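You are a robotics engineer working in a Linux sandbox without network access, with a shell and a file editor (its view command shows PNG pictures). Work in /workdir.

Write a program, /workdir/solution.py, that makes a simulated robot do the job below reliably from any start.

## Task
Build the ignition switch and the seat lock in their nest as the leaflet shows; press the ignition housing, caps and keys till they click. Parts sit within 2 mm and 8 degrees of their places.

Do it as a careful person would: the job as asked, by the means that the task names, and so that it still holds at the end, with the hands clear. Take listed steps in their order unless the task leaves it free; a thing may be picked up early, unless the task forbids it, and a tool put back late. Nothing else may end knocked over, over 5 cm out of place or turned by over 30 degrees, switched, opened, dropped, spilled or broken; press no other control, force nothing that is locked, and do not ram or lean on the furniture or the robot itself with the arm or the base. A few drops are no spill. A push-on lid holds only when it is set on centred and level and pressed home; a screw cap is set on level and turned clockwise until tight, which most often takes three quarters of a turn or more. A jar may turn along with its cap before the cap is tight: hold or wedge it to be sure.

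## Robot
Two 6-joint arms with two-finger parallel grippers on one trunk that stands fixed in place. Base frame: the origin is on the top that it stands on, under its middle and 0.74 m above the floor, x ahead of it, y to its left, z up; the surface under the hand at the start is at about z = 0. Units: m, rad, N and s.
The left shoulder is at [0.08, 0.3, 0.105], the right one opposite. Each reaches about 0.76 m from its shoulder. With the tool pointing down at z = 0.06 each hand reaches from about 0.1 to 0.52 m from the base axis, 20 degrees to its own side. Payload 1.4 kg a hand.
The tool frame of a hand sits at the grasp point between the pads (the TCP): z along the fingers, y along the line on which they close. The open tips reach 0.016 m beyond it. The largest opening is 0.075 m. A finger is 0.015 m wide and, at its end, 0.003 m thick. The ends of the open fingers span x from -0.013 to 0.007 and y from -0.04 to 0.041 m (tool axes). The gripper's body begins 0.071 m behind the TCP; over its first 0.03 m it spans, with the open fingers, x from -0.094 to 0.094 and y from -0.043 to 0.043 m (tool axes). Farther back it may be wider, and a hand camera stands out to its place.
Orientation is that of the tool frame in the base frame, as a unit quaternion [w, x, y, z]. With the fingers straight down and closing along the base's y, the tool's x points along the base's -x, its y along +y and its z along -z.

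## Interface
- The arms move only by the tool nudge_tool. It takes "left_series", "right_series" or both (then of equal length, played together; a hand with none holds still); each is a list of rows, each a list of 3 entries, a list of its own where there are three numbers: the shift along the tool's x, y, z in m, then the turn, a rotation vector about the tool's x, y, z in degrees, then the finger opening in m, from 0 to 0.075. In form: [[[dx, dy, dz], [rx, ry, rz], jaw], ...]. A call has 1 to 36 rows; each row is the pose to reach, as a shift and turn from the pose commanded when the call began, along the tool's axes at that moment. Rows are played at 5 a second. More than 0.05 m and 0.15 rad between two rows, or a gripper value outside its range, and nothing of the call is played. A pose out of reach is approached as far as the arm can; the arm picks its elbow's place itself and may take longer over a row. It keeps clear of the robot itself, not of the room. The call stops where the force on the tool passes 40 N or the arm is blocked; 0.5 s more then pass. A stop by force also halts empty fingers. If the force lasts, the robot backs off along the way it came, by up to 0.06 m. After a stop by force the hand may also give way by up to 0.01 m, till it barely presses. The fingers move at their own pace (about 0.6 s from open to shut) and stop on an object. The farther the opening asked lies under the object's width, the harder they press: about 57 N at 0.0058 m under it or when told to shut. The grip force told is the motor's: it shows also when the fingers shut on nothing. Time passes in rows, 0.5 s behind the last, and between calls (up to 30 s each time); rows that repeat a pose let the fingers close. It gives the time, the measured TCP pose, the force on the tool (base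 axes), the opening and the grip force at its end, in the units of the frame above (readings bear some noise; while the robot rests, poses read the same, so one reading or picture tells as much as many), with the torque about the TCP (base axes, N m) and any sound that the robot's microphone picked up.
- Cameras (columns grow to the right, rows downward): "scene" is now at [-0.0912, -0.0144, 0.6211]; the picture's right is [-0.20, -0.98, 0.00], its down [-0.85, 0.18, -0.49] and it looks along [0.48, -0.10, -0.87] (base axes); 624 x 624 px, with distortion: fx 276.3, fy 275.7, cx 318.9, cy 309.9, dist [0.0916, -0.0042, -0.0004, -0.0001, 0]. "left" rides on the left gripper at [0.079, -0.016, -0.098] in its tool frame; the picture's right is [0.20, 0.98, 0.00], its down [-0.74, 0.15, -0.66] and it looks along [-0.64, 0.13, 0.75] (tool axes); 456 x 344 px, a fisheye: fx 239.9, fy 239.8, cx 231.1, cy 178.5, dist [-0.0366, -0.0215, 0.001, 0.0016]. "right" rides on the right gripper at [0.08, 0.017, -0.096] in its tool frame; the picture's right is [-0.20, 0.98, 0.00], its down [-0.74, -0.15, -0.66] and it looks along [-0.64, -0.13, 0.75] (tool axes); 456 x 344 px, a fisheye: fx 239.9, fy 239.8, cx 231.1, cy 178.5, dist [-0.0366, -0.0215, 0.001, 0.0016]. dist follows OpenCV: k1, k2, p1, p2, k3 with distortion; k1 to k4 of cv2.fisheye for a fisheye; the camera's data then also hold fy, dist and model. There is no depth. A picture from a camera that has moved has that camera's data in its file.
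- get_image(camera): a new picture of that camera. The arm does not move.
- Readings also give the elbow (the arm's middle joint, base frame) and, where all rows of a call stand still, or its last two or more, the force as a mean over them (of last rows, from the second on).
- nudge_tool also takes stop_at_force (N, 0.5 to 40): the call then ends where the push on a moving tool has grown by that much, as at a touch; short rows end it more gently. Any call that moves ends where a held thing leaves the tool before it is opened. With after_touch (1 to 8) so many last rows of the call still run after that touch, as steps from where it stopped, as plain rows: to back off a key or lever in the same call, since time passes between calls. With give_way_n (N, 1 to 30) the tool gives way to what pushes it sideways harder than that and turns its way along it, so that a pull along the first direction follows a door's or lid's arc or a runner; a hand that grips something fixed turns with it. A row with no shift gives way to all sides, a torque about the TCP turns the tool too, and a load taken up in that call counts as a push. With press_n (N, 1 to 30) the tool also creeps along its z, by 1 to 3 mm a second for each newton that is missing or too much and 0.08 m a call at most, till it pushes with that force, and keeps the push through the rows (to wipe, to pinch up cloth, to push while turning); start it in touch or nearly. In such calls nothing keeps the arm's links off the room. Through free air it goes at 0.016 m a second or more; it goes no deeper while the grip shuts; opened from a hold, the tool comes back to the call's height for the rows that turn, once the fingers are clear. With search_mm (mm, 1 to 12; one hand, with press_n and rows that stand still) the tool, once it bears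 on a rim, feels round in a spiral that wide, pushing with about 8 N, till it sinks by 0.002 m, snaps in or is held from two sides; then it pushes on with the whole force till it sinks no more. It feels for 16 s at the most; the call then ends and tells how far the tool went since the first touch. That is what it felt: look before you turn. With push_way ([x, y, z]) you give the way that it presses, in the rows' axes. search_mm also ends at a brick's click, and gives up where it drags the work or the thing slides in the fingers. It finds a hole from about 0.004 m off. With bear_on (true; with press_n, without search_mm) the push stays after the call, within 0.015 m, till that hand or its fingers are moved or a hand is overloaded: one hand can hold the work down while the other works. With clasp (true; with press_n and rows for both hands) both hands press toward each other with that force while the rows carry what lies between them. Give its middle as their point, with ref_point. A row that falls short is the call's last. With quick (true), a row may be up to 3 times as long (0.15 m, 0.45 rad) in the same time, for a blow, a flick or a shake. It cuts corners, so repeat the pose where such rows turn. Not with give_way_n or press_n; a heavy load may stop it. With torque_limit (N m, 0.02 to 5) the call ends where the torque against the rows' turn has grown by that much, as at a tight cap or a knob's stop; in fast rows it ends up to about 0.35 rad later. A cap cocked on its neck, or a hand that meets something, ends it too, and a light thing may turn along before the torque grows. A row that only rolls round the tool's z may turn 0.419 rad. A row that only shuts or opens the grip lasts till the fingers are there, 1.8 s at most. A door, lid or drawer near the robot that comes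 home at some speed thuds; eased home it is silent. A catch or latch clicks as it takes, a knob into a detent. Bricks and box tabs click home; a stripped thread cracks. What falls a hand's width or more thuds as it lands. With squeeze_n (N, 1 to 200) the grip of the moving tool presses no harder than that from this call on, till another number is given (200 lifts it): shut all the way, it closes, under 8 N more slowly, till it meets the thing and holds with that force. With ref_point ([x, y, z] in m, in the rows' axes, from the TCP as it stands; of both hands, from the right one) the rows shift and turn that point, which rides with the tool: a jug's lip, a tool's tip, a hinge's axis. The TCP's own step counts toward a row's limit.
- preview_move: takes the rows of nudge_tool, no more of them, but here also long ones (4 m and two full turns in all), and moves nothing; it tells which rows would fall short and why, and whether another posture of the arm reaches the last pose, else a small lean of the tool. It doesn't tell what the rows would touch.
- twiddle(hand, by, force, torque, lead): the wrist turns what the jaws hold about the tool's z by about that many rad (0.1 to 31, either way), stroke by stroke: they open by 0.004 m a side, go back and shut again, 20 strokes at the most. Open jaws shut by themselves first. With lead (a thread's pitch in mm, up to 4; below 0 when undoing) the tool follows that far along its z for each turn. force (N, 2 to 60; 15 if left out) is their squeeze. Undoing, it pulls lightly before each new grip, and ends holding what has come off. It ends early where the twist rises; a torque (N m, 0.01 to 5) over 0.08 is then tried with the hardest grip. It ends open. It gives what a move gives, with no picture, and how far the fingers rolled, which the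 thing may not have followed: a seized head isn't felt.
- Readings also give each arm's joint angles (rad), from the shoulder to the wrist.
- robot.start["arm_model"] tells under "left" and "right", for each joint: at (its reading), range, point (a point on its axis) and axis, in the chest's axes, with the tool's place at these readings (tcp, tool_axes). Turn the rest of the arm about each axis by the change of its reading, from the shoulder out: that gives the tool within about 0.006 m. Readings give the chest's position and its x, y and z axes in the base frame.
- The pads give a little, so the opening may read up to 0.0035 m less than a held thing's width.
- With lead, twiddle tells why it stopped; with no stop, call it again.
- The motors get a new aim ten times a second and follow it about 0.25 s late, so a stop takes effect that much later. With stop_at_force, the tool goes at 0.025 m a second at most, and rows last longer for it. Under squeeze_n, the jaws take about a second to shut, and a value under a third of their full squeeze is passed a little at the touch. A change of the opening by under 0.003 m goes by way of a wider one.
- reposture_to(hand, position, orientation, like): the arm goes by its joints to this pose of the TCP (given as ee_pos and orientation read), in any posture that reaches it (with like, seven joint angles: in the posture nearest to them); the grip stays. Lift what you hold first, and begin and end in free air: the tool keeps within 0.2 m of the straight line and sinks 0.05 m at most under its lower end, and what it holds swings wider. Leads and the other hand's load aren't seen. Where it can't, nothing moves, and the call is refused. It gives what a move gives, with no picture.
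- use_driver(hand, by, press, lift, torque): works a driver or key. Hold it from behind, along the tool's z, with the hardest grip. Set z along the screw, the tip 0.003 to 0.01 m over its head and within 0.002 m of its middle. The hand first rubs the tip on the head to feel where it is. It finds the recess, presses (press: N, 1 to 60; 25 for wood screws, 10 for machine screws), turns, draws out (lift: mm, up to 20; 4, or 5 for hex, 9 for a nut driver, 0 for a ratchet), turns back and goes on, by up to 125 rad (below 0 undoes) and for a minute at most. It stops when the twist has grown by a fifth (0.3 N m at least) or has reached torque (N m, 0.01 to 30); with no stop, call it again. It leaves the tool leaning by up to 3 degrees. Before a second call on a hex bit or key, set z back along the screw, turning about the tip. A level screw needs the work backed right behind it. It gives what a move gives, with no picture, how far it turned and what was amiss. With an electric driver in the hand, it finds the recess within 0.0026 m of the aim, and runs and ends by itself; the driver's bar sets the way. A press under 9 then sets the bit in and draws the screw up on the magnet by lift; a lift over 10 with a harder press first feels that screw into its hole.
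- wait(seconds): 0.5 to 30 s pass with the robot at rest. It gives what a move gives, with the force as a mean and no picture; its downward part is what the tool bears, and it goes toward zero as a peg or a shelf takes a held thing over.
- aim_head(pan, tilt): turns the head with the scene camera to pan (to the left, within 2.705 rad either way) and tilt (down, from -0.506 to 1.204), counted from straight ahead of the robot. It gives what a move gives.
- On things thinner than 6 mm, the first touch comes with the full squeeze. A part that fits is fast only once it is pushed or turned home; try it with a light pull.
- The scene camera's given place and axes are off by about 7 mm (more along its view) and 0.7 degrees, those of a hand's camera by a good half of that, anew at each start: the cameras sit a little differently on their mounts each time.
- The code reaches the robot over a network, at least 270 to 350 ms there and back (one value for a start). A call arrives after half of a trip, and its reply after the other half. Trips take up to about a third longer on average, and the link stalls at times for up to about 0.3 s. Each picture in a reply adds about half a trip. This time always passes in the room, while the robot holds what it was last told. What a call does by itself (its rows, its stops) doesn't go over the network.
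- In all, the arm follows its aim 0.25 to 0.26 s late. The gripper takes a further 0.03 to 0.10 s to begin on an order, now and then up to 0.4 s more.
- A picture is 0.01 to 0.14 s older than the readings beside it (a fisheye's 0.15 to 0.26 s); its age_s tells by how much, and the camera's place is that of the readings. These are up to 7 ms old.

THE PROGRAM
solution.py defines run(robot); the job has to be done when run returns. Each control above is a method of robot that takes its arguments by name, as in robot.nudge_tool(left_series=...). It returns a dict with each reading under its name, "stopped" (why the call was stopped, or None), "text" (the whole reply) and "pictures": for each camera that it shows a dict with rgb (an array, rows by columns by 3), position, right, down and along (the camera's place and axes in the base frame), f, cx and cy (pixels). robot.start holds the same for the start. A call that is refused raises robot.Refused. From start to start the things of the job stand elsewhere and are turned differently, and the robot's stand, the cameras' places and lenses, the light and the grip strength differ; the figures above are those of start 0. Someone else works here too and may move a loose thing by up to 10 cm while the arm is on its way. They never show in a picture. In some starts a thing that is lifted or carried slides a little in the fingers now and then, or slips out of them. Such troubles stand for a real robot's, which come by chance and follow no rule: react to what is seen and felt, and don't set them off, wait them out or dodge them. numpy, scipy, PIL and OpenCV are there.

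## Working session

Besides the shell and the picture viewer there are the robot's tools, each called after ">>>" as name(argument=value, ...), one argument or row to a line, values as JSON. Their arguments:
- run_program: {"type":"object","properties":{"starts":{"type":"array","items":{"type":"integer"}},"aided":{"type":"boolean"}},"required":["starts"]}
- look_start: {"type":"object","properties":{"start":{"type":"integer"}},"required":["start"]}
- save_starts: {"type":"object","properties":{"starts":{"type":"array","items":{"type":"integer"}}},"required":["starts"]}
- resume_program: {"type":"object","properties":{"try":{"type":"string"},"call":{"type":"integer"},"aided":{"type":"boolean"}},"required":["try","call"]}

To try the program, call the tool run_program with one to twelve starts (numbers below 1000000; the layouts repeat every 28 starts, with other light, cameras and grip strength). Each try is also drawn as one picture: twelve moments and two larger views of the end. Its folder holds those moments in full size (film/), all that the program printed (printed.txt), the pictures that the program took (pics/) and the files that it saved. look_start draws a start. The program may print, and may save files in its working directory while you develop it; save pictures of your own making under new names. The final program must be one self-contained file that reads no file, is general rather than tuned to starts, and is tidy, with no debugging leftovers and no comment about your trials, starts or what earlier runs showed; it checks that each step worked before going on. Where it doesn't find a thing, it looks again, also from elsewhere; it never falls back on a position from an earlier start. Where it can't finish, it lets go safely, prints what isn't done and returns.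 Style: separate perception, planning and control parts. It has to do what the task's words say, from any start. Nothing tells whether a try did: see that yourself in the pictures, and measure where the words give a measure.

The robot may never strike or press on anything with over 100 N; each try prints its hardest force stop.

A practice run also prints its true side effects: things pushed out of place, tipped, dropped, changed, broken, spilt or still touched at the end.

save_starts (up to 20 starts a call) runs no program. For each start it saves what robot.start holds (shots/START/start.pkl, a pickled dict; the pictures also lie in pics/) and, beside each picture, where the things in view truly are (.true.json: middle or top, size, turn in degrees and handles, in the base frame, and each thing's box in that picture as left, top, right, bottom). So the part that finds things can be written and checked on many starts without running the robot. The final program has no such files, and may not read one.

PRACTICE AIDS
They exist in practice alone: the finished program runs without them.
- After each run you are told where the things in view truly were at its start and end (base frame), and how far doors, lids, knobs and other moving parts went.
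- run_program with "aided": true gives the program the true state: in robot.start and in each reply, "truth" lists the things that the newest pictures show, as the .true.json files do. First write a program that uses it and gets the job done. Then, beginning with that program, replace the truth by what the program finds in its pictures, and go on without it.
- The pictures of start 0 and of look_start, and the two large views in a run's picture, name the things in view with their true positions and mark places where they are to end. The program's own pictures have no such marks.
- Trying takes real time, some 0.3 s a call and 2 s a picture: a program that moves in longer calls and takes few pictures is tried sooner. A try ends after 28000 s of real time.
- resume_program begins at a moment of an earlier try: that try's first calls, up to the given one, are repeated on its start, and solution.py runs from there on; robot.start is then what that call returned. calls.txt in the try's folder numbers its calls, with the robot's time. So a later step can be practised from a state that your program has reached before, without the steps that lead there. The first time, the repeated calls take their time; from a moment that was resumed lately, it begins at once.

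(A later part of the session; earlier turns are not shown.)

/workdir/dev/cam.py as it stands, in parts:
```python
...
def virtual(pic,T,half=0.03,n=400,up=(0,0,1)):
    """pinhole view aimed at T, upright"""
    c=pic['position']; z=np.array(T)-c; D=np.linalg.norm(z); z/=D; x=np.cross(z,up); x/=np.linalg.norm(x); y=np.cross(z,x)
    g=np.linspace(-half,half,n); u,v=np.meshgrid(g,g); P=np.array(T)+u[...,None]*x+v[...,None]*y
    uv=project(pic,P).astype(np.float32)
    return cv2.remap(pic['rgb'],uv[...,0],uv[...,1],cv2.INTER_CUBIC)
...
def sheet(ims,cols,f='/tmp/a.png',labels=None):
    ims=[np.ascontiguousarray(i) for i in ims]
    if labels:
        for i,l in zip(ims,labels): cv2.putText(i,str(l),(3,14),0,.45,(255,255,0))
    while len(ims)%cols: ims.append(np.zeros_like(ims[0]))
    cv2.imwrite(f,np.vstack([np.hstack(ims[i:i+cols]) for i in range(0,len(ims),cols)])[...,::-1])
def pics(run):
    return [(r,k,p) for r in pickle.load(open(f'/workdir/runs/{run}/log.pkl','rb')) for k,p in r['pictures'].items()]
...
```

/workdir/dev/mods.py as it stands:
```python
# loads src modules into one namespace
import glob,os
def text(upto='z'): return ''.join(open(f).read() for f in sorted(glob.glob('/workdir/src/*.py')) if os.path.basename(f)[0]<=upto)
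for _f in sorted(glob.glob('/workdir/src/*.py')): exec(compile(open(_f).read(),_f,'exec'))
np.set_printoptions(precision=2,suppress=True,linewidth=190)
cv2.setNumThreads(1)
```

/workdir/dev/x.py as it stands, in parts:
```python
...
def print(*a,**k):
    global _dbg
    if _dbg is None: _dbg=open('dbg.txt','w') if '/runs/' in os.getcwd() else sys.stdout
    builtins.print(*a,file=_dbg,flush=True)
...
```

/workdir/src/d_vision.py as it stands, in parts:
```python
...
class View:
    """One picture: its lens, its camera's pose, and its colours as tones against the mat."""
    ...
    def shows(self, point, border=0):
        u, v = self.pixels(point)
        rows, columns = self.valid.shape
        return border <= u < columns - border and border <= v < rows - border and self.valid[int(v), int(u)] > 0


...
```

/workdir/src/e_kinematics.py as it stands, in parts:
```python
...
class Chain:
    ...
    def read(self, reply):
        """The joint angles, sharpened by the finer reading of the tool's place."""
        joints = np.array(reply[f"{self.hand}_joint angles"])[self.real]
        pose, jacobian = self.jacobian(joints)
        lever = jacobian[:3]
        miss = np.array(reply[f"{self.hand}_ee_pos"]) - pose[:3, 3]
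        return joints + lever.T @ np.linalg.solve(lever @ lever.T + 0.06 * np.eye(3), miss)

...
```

>>> run_program(
  starts=[2,3,8,10],
  aided=true,
)

```text
start 2: the program ran to its end; ended at 45 s after 23 calls; force stops 0; side effects: none; picture: runs/010_start2/film.png
truly, at the start (base frame, m): contact block middle [0.128, -0.039, 0.01], turned 64.0 degrees; seat lock housing middle [0.37, -0.18, 0.015], turned -51.0 degrees; greased barrel middle [0.014, 0.177, 0.017], turned -120.0 degrees; greased barrel middle [0.389, 0.05, 0.017], turned 139.0 degrees; ignition housing middle [0.165, 0.129, 0.015], turned 80.0 degrees; black face cap middle [0.278, -0.111, 0.008], turned -128.0 degrees; silver face cap middle [0.271, 0.152, 0.008], turned 87.0 degrees; scooter key middle [0.283, -0.231, 0.031], turned -90.0 degrees; scooter key middle [0.283, -0.273, 0.031], turned -90.0 degrees; stock carton middle [0.6, 0.48, 0.045], turned -84.0 degrees; stock carton middle [0.61, -0.47, 0.045], turned -94.0 degrees; leaflet middle [0.549, 0.045, 0.133], turned -85.0 degrees
truly, at the end (base frame, m): contact block middle [0.128, -0.039, 0.01], turned 64.0 degrees; seat lock housing middle [0.37, -0.18, 0.015], turned -51.0 degrees; greased barrel middle [0.014, 0.177, 0.017], turned -120.0 degrees; greased barrel middle [0.389, 0.05, 0.017], turned 139.0 degrees; ignition housing middle [0.165, 0.129, 0.015], turned 80.0 degrees; black face cap middle [0.278, -0.111, 0.008], turned -128.0 degrees; silver face cap middle [0.271, 0.152, 0.008], turned 87.0 degrees; scooter key middle [0.283, -0.231, 0.031], turned -90.0 degrees; scooter key middle [0.283, -0.273, 0.031], turned -90.0 degrees; leaflet middle [0.549, 0.045, 0.133], turned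 -85.0 degrees; stock carton middle [0.61, -0.47, 0.045], turned -94.0 degrees

start 3: the program ran to its end; ended at 45 s after 23 calls; force stops 0; side effects: none; picture: runs/010_start3/film.png
truly, at the start (base frame, m): contact block middle [0.287, 0.284, 0.01], turned 173.0 degrees; seat lock housing middle [0.166, 0.048, 0.015], turned -179.0 degrees; greased barrel middle [0.336, 0.079, 0.017], turned 47.0 degrees; greased barrel middle [0.315, 0.192, 0.017], turned -34.0 degrees; ignition housing middle [0.198, 0.107, 0.015], turned -29.0 degrees; black face cap middle [0.399, -0.028, 0.008], turned 63.0 degrees; silver face cap middle [0.436, 0.115, 0.008], turned -92.0 degrees; scooter key middle [0.333, -0.281, 0.031], turned -90.0 degrees; scooter key middle [0.333, -0.323, 0.031], turned -90.0 degrees; stock carton middle [0.65, 0.43, 0.045], turned -84.0 degrees; leaflet middle [0.585, 0.004, 0.133], turned -88.0 degrees; stock carton middle [0.66, -0.52, 0.045], turned -94.0 degrees
truly, at the end (base frame, m): contact block middle [0.287, 0.284, 0.01], turned 173.0 degrees; seat lock housing middle [0.166, 0.048, 0.015], turned -179.0 degrees; greased barrel middle [0.336, 0.079, 0.017], turned 47.0 degrees; greased barrel middle [0.315, 0.192, 0.017], turned -34.0 degrees; ignition housing middle [0.198, 0.107, 0.015], turned -29.0 degrees; black face cap middle [0.399, -0.028, 0.008], turned 63.0 degrees; silver face cap middle [0.436, 0.115, 0.008], turned -92.0 degrees; scooter key middle [0.333, -0.281, 0.031], turned -90.0 degrees; scooter key middle [0.333, -0.323, 0.031], turned -90.0 degrees; leaflet middle [0.585, 0.004, 0.133], turned -88.0 degrees

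start 8: the program crashed; ended at 122 s after 58 calls; force stops 0; side effects: sc housing is still touched; picture: runs/010_start8/film.png
truly, at the start (base frame, m): contact block middle [0.241, 0.25, 0.01], turned -54.0 degrees; seat lock housing middle [0.386, -0.083, 0.015], turned 118.0 degrees; greased barrel middle [0.175, 0.099, 0.017], turned -24.0 degrees; greased barrel middle [0.179, 0.01, 0.017], turned -87.0 degrees; ignition housing middle [0.405, 0.064, 0.015], turned -44.0 degrees; black face cap middle [0.419, 0.18, 0.008], turned 178.0 degrees; silver face cap middle [0.357, 0.183, 0.008], turned -6.0 degrees; scooter key middle [0.333, -0.181, 0.031], turned -90.0 degrees; scooter key middle [0.333, -0.223, 0.031], turned -90.0 degrees; stock carton middle [0.66, -0.42, 0.045], turned -94.0 degrees; leaflet middle [0.603, 0.045, 0.133], turned -93.0 degrees; stock carton middle [0.65, 0.53, 0.045], turned -84.0 degrees
truly, at the end (base frame, m): contact block middle [0.296, 0.079, 0.019], turned -55.0 degrees; seat lock housing middle [0.386, -0.083, 0.015], turned 118.0 degrees; greased barrel middle [0.175, 0.099, 0.017], turned -24.0 degrees; greased barrel middle [0.179, 0.01, 0.017], turned -87.0 degrees; ignition housing middle [0.409, 0.064, 0.044], turned -31.0 degrees; black face cap middle [0.419, 0.18, 0.008], turned 178.0 degrees; silver face cap middle [0.357, 0.183, 0.008], turned -6.0 degrees; scooter key middle [0.333, -0.181, 0.031], turned -90.0 degrees; scooter key middle [0.333, -0.223, 0.031], turned -90.0 degrees; leaflet middle [0.603, 0.045, 0.133], turned -93.0 degrees
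Traceback (most recent call last):
  File "solution.py", line 15, in run
    v,held=r; held=over(rig,arm,kind,held,h,rim,done); print(' over',where(arm,held,h)); save_state(rig,'o%d.pkl'%i,parts=parts,held=held,h=h,hand=arm.hand)
                   ~~~~^^^^^^^^^^^^^^^^^^^^^^^^^^^^^^
  File "/workdir/dev/x.py", line 132, in over
    travel(arm,at(14),top=.125); v=rig.look(arm); held=in_hand(rig,v,kind,held,(1,.4,1,.7,2,3))
    ~~~~~~^^^^^^^^^^^^^^^^^^^^^
  File "/workdir/dev/x.py", line 40, in travel
    if p[2,3]<top-.01: arm.rise(top-p[2,3],30*MM)
                       ~~~~~~~~^^^^^^^^^^^^^^^^^^
  File "/workdir/src/g_control.py", line 97, in rise
    return self.line(shift(z=height) @ self.pose, step, **options)
           ~~~~~~~~~^^^^^^^^^^^^^^^^^^^^^^^^^^^^^^^^^^^^^^^^^^^^^^
  File "/workdir/src/g_control.py", line 93, in line
    path = self.line_path(pose, step)
  File "/workdir/src/g_control.py", line 86, in line_path
    path.append(self.joints_for(twist_about(start, way * share), path[-1]))
                ~~~~~~~~~~~~~~~^^^^^^^^^^^^^^^^^^^^^^^^^^^^^^^^^^^^^^^^^^^
  File "/workdir/src/g_control.py", line 39, in joints_for
    raise Trouble(f"the {self.hand} arm cannot reach its aim")
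mods.Trouble: the left arm cannot reach its aim

start 10: the program crashed; ended at 115 s after 49 calls; force stops 0; side effects: sc nest is still touched; picture: runs/010_start10/film.png
truly, at the start (base frame, m): contact block middle [0.369, 0.202, 0.01], turned 85.0 degrees; seat lock housing middle [0.388, 0.05, 0.015], turned -3.0 degrees; greased barrel middle [0.126, 0.18, 0.017], turned -44.0 degrees; greased barrel middle [0.309, 0.287, 0.017], turned -84.0 degrees; ignition housing middle [0.152, 0.102, 0.015], turned -28.0 degrees; black face cap middle [0.361, -0.102, 0.008], turned -148.0 degrees; silver face cap middle [0.149, 0.034, 0.008], turned -36.0 degrees; scooter key middle [0.333, -0.181, 0.031], turned -90.0 degrees; scooter key middle [0.333, -0.223, 0.031], turned -90.0 degrees; leaflet middle [0.572, -0.05, 0.133], turned -90.0 degrees; stock carton middle [0.66, -0.42, 0.045], turned -94.0 degrees; stock carton middle [0.65, 0.53, 0.045], turned -84.0 degrees
truly, at the end (base frame, m): contact block middle [0.305, 0.165, 0.01], turned -35.0 degrees; seat lock housing middle [0.388, 0.05, 0.015], turned -3.0 degrees; greased barrel middle [0.126, 0.18, 0.017], turned -44.0 degrees; greased barrel middle [0.309, 0.287, 0.017], turned -84.0 degrees; ignition housing middle [0.152, 0.102, 0.015], turned -28.0 degrees; black face cap middle [0.361, -0.102, 0.008], turned -148.0 degrees; silver face cap middle [0.149, 0.034, 0.008], turned -36.0 degrees; scooter key middle [0.333, -0.181, 0.031], turned -90.0 degrees; scooter key middle [0.333, -0.223, 0.031], turned -90.0 degrees; leaflet middle [0.572, -0.05, 0.133], turned -90.0 degrees
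Traceback (most recent call last):
  File "solution.py", line 12, in run
    r=pick(rig,arm,kind,pose,g)
  File "/workdir/dev/x.py", line 119, in pick
    travel(arm,shift(z=.045)@pose@g,jaw); v=rig.look(arm)
    ~~~~~~^^^^^^^^^^^^^^^^^^^^^^^^^^^^^^
  File "/workdir/dev/x.py", line 42, in travel
    if qh is not None and pose[2,3]<top-.01: return arm.follow(arm.swing_path(qh)+arm.swing_path(q,qh)+[q],jaw)
                                                    ~~~~~~~~~~^^^^^^^^^^^^^^^^^^^^^^^^^^^^^^^^^^^^^^^^^^^^^^^^^
  File "/workdir/src/g_control.py", line 67, in follow
    reply = self.play(aims, jaw, **options)
  File "/workdir/src/g_control.py", line 49, in play
    reply = self.rig.call("nudge_tool", **{f"{self.hand}_series": rows}, **options)
  File "/workdir/src/g_control.py", line 136, in call
    self.reply = getattr(self.robot, name)(**arguments)
                 ~~~~~~~~~~~~~~~~~~~~~~~~~^^^^^^^^^^^^^
  File "/workdir/dev/rec.py", line 11, in g
    r=f(**kw); s.n+=1; s.dump(name,kw,r)
Refused: row 1 steps farther than a row can; nothing moved
```

```bash
cd /workdir/runs; for s in 8 10; do echo "#### $s"; grep -v "nest like\|fingers\|settle" 010_start$s/dbg.txt | grep -v "^left_\|^right_\|^chest\|^head" | cut -c1-330; done
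```

```text
#### 8
STATE s0.pkl call 25
== contact block left 0.18910530846606882
 locate contact block score 0.92 like 0.92 [ 1.61  1.59 -1.38  1.85 -1.5   0.69]
 at grasp [-0.11  0.85  0.59 -0.03  0.1  -0.24]
 grip 0.0377 57.2
 in hand like 0.93 [-1.82  0.75  0.6  -1.36  0.29 -0.28] sd [0.06 0.08 0.11 0.24 0.24 0.19]
 in hand like 0.38 [ 2.39 -0.07 -1.68  0.05  4.52 -0.52] sd [0.15 0.31 0.34 0.53 0.47 0.52]
 over [ 0.52  0.81  7.6  -0.22 -0.04 -0.05]
STATE o0.pkl call 41
  [42 95s]  {'the left tool went since the first touch': [-0.0002, -0.0001, -0.0003]}
 press {'press_n': 12, 'search_mm': 4} [ 1.21  1.58  0.05 -0.39 -0.76  0.27] F [-1.4  0.4  9.3] t 94.8
clock: 94.8
left joints allow a turn about the tool's z of: [1.222, -2.967]
the left tool went since the first touch: [-0.0002, -0.0001, -0.0003]
 still [ 1.2   1.62  0.04 -0.39 -0.76  0.27] [-2.  -0.9  8.4]
 TRUTH contact block (array([ 0.5 ,  0.92,  0.2 ,  0.  ,  0.  , -1.  ]), 5)
 press {'press_n': 25} [ 0.96  1.26 -1.72 -1.07 -1.44  0.16] F [-5.1  0.  24.9] t 100.7
 TRUTH contact block (array([ 0.5 ,  0.92, -0.8 ,  0.  ,  0.  , -1.  ]), 6)
 open [-3.59  0.87 -1.56 -1.17 -0.93  0.12] [-5.8 -0.1 25.6]
 TRUTH contact block (array([ 0.5, -0. , -0.8,  0. ,  0. ,  0. ]), 0)
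STATE s1.pkl call 49
== ignition housing left 0.03519112023611837
 locate ignition housing score 0.52 like 0.44 [ 1.37  0.54 -2.96  0.64 -0.56 -1.57]
 at grasp [-5.19 -0.45  5.31  0.02 -0.77  0.07]
 grip 0.0265 56.9
 in hand like 0.42 [-1.1   0.37  2.95  0.47 -0.31 -9.85] sd [0.36 0.29 0.36 0.45 0.59 0.76]
#### 10
STATE s0.pkl call 24
== contact block left 0.6603327193083961
 locate contact block score 0.94 like 0.92 [-0.63  0.13 -1.41 -0.21  2.17 -0.86]
 at grasp [-0.36  0.47 -0.27 -0.06 -0.08 -0.06]
 grip 0.0376 49.9
 in hand like 0.70 [-0.38 -0.1  -0.56  1.78 -1.12 -0.09] sd [0.1  0.13 0.16 0.28 0.31 0.31]
  [34 69s] stopped in row 22 (left hand): the held thing left the tool; the commanded pose is now the measured one {'heard': 'thud'}
 in hand like 0.03 [ 0.76 -0.35  0.74 -0.45 -1.32 -4.07] sd [0.28 0.49 0.8  1.29 0.67 1.28]
 over [ 0.66 -0.21  9.58 -0.02  0.13  0.03]
STATE o0.pkl call 39
  [40 97s]  {'the left tool went since the first touch': [-0.0004, 0.0006, 0.0001]}
 press {'press_n': 12, 'search_mm': 4} [-1.94  3.06 -9.33  1.57  3.68 -0.1 ] F [-2.9 -0.7  9.2] t 96.7
clock: 96.7
left joints allow a turn about the tool's z of: [1.222, -2.967]
the left tool went since the first touch: [-0.0004, 0.0006, 0.0001]
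 still [-1.94  3.06 -9.33  1.57  3.68 -0.1 ] [-3.5 -0.5  9.9]
 TRUTH contact block (array([ 9.58, 88.69, -6.8 ,  0.  ,  0.  , 55.  ]), 0)
 press {'press_n': 25} [ -2.04   3.09 -11.21   1.46   3.57   0.02] F [-3.4 -2.  25.9] t 102.5
 TRUTH contact block (array([ 9.58, 88.69, -6.8 ,  0.  ,  0.  , 55.  ]), 0)
 open [ -2.14   4.46 -10.37   2.31   2.66  -2.61] [-7.5 -0.5 24.7]
 TRUTH contact block (array([ 9.58, 88.69, -6.8 ,  0.  ,  0.  , 55.  ]), 0)
STATE s1.pkl call 47
== ignition housing left 0.17011510984824477
```

```bash
cd /workdir/dev; cat > show.py <<'EOF'
import sys,cam,rec,numpy as np,cv2
def pictures(run):
    return [(i,k,p) for i,(n,kw,r) in enumerate(rec.read(run)) for k,p in r.get('pictures',{}).items()]
if __name__=='__main__':
    run=sys.argv[1]; a,b=int(sys.argv[2]),int(sys.argv[3]); P=[(i,k,p) for i,k,p in pictures(run) if a<=i<=b and k!='scene']
    z=float(sys.argv[4]) if len(sys.argv)>4 else 1
    cr=(lambda im:im[:290]) if z==1 else (lambda im:cv2.resize(im[90:280,110:350],None,fx=z,fy=z,interpolation=cv2.INTER_CUBIC))
    cam.sheet([cam.gam(cr(p['rgb'])) for i,k,p in P],3,labels=[f'{i} {k}' for i,k,p in P])
EOF
python show.py 010_start8 28 60 2.2
```

```text
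(no output)
```

View /tmp/a.png

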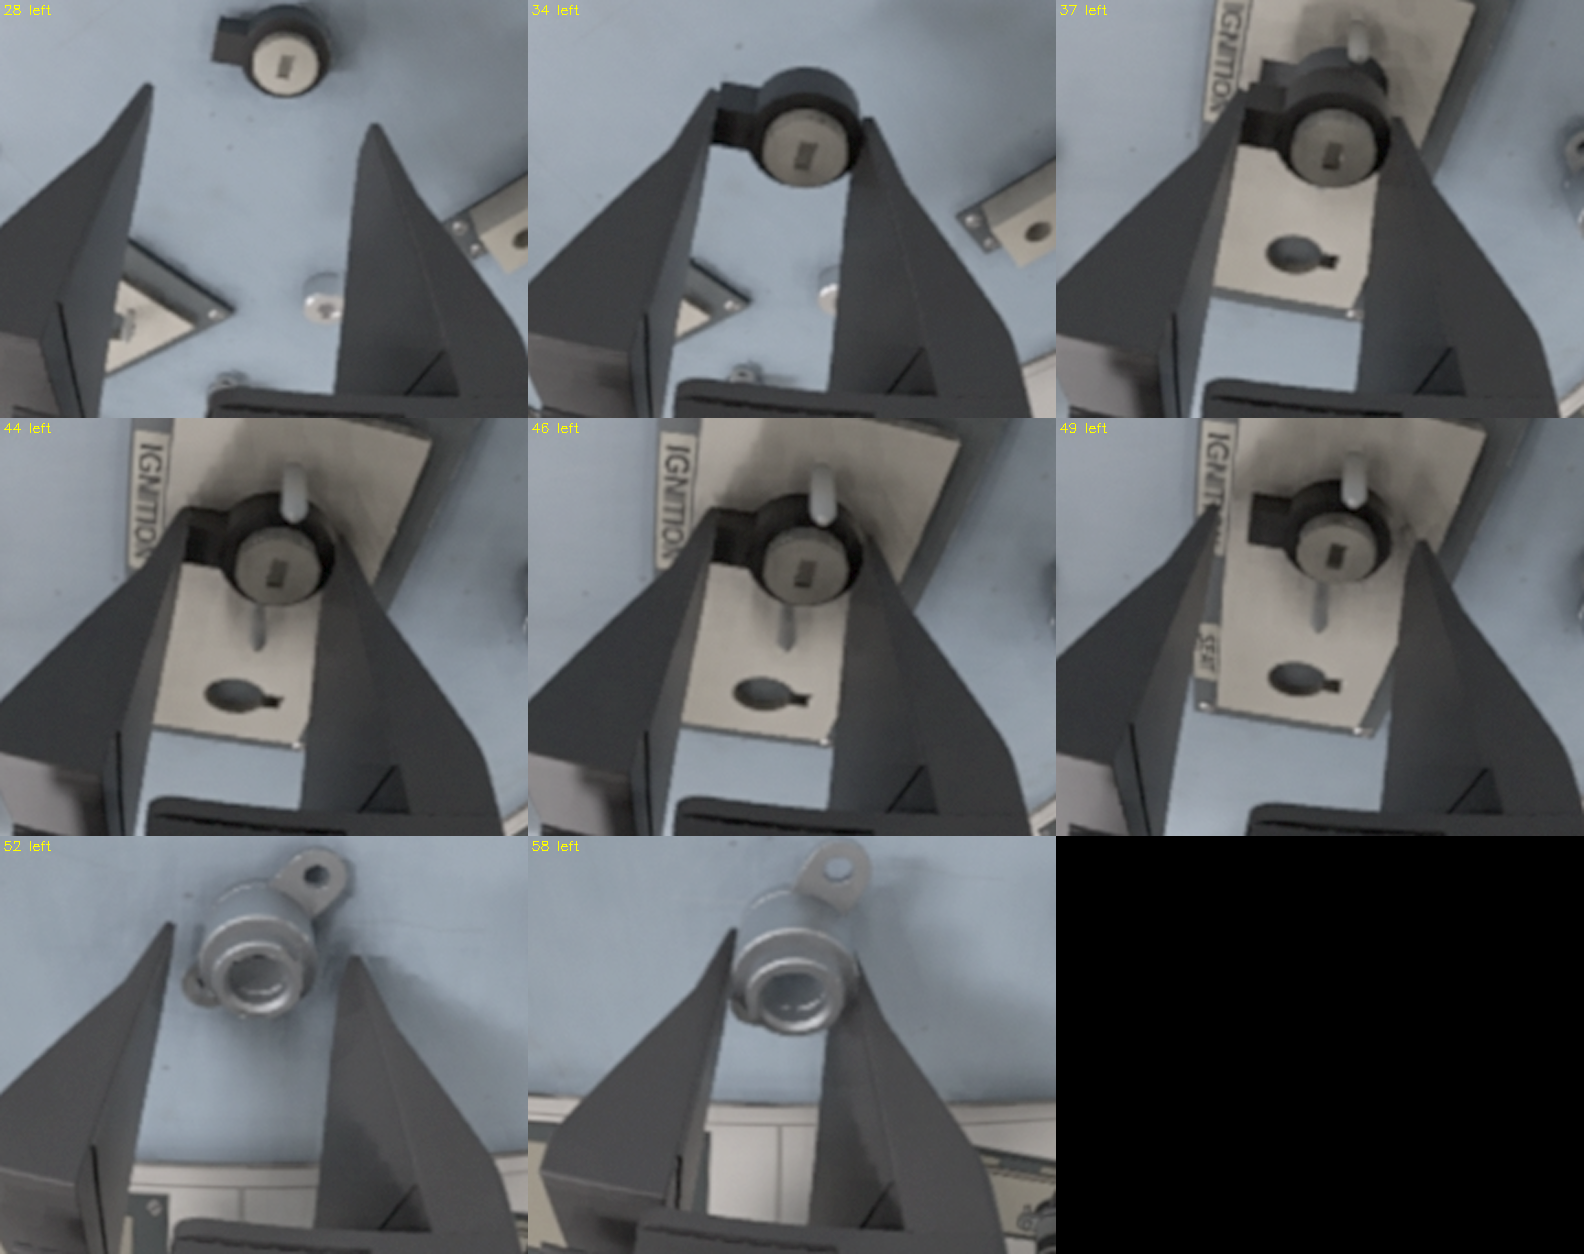

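```bash
cd /workdir/dev; cat > v3.py <<'EOF'
from geom import *
ims=[]
names=('ignition housing','seat lock housing','silver face cap')
for run in ['006_start12','006_start20','006_start4','006_start6','007_start0','007_start11','007_start6','008_start2','008_start5']:
    for r,k,p in cam.pics(run):
        if k=='scene' or not r.get('truth'): continue
        v=View(p)
        for t in r['truth']:
            if t['name'] in names:
                c=np.array(t['centre']); d=np.linalg.norm(c-v.eye)
                if d<.165 and v.shows(c,30): ims.append((t['name'],d,cv2.normalize(cam.virtual(p,c,.036 if t['name']!='silver face cap' else .025,320),None,0,255,cv2.NORM_MINMAX),r['tag']))
o=[]
for n,m in zip(names,(10,5,5)):
    c=sorted([i for i in ims if i[0]==n],key=lambda i:i[1]); print(n,len(c)); o+=c[::max(1,len(c)//m)][:m]
cam.sheet([i[2] for i in o],5,labels=[i[3] for i in o])
EOF
OMP_NUM_THREADS=1 python v3.py
```

```text
ignition housing 9
seat lock housing 12
silver face cap 11
```

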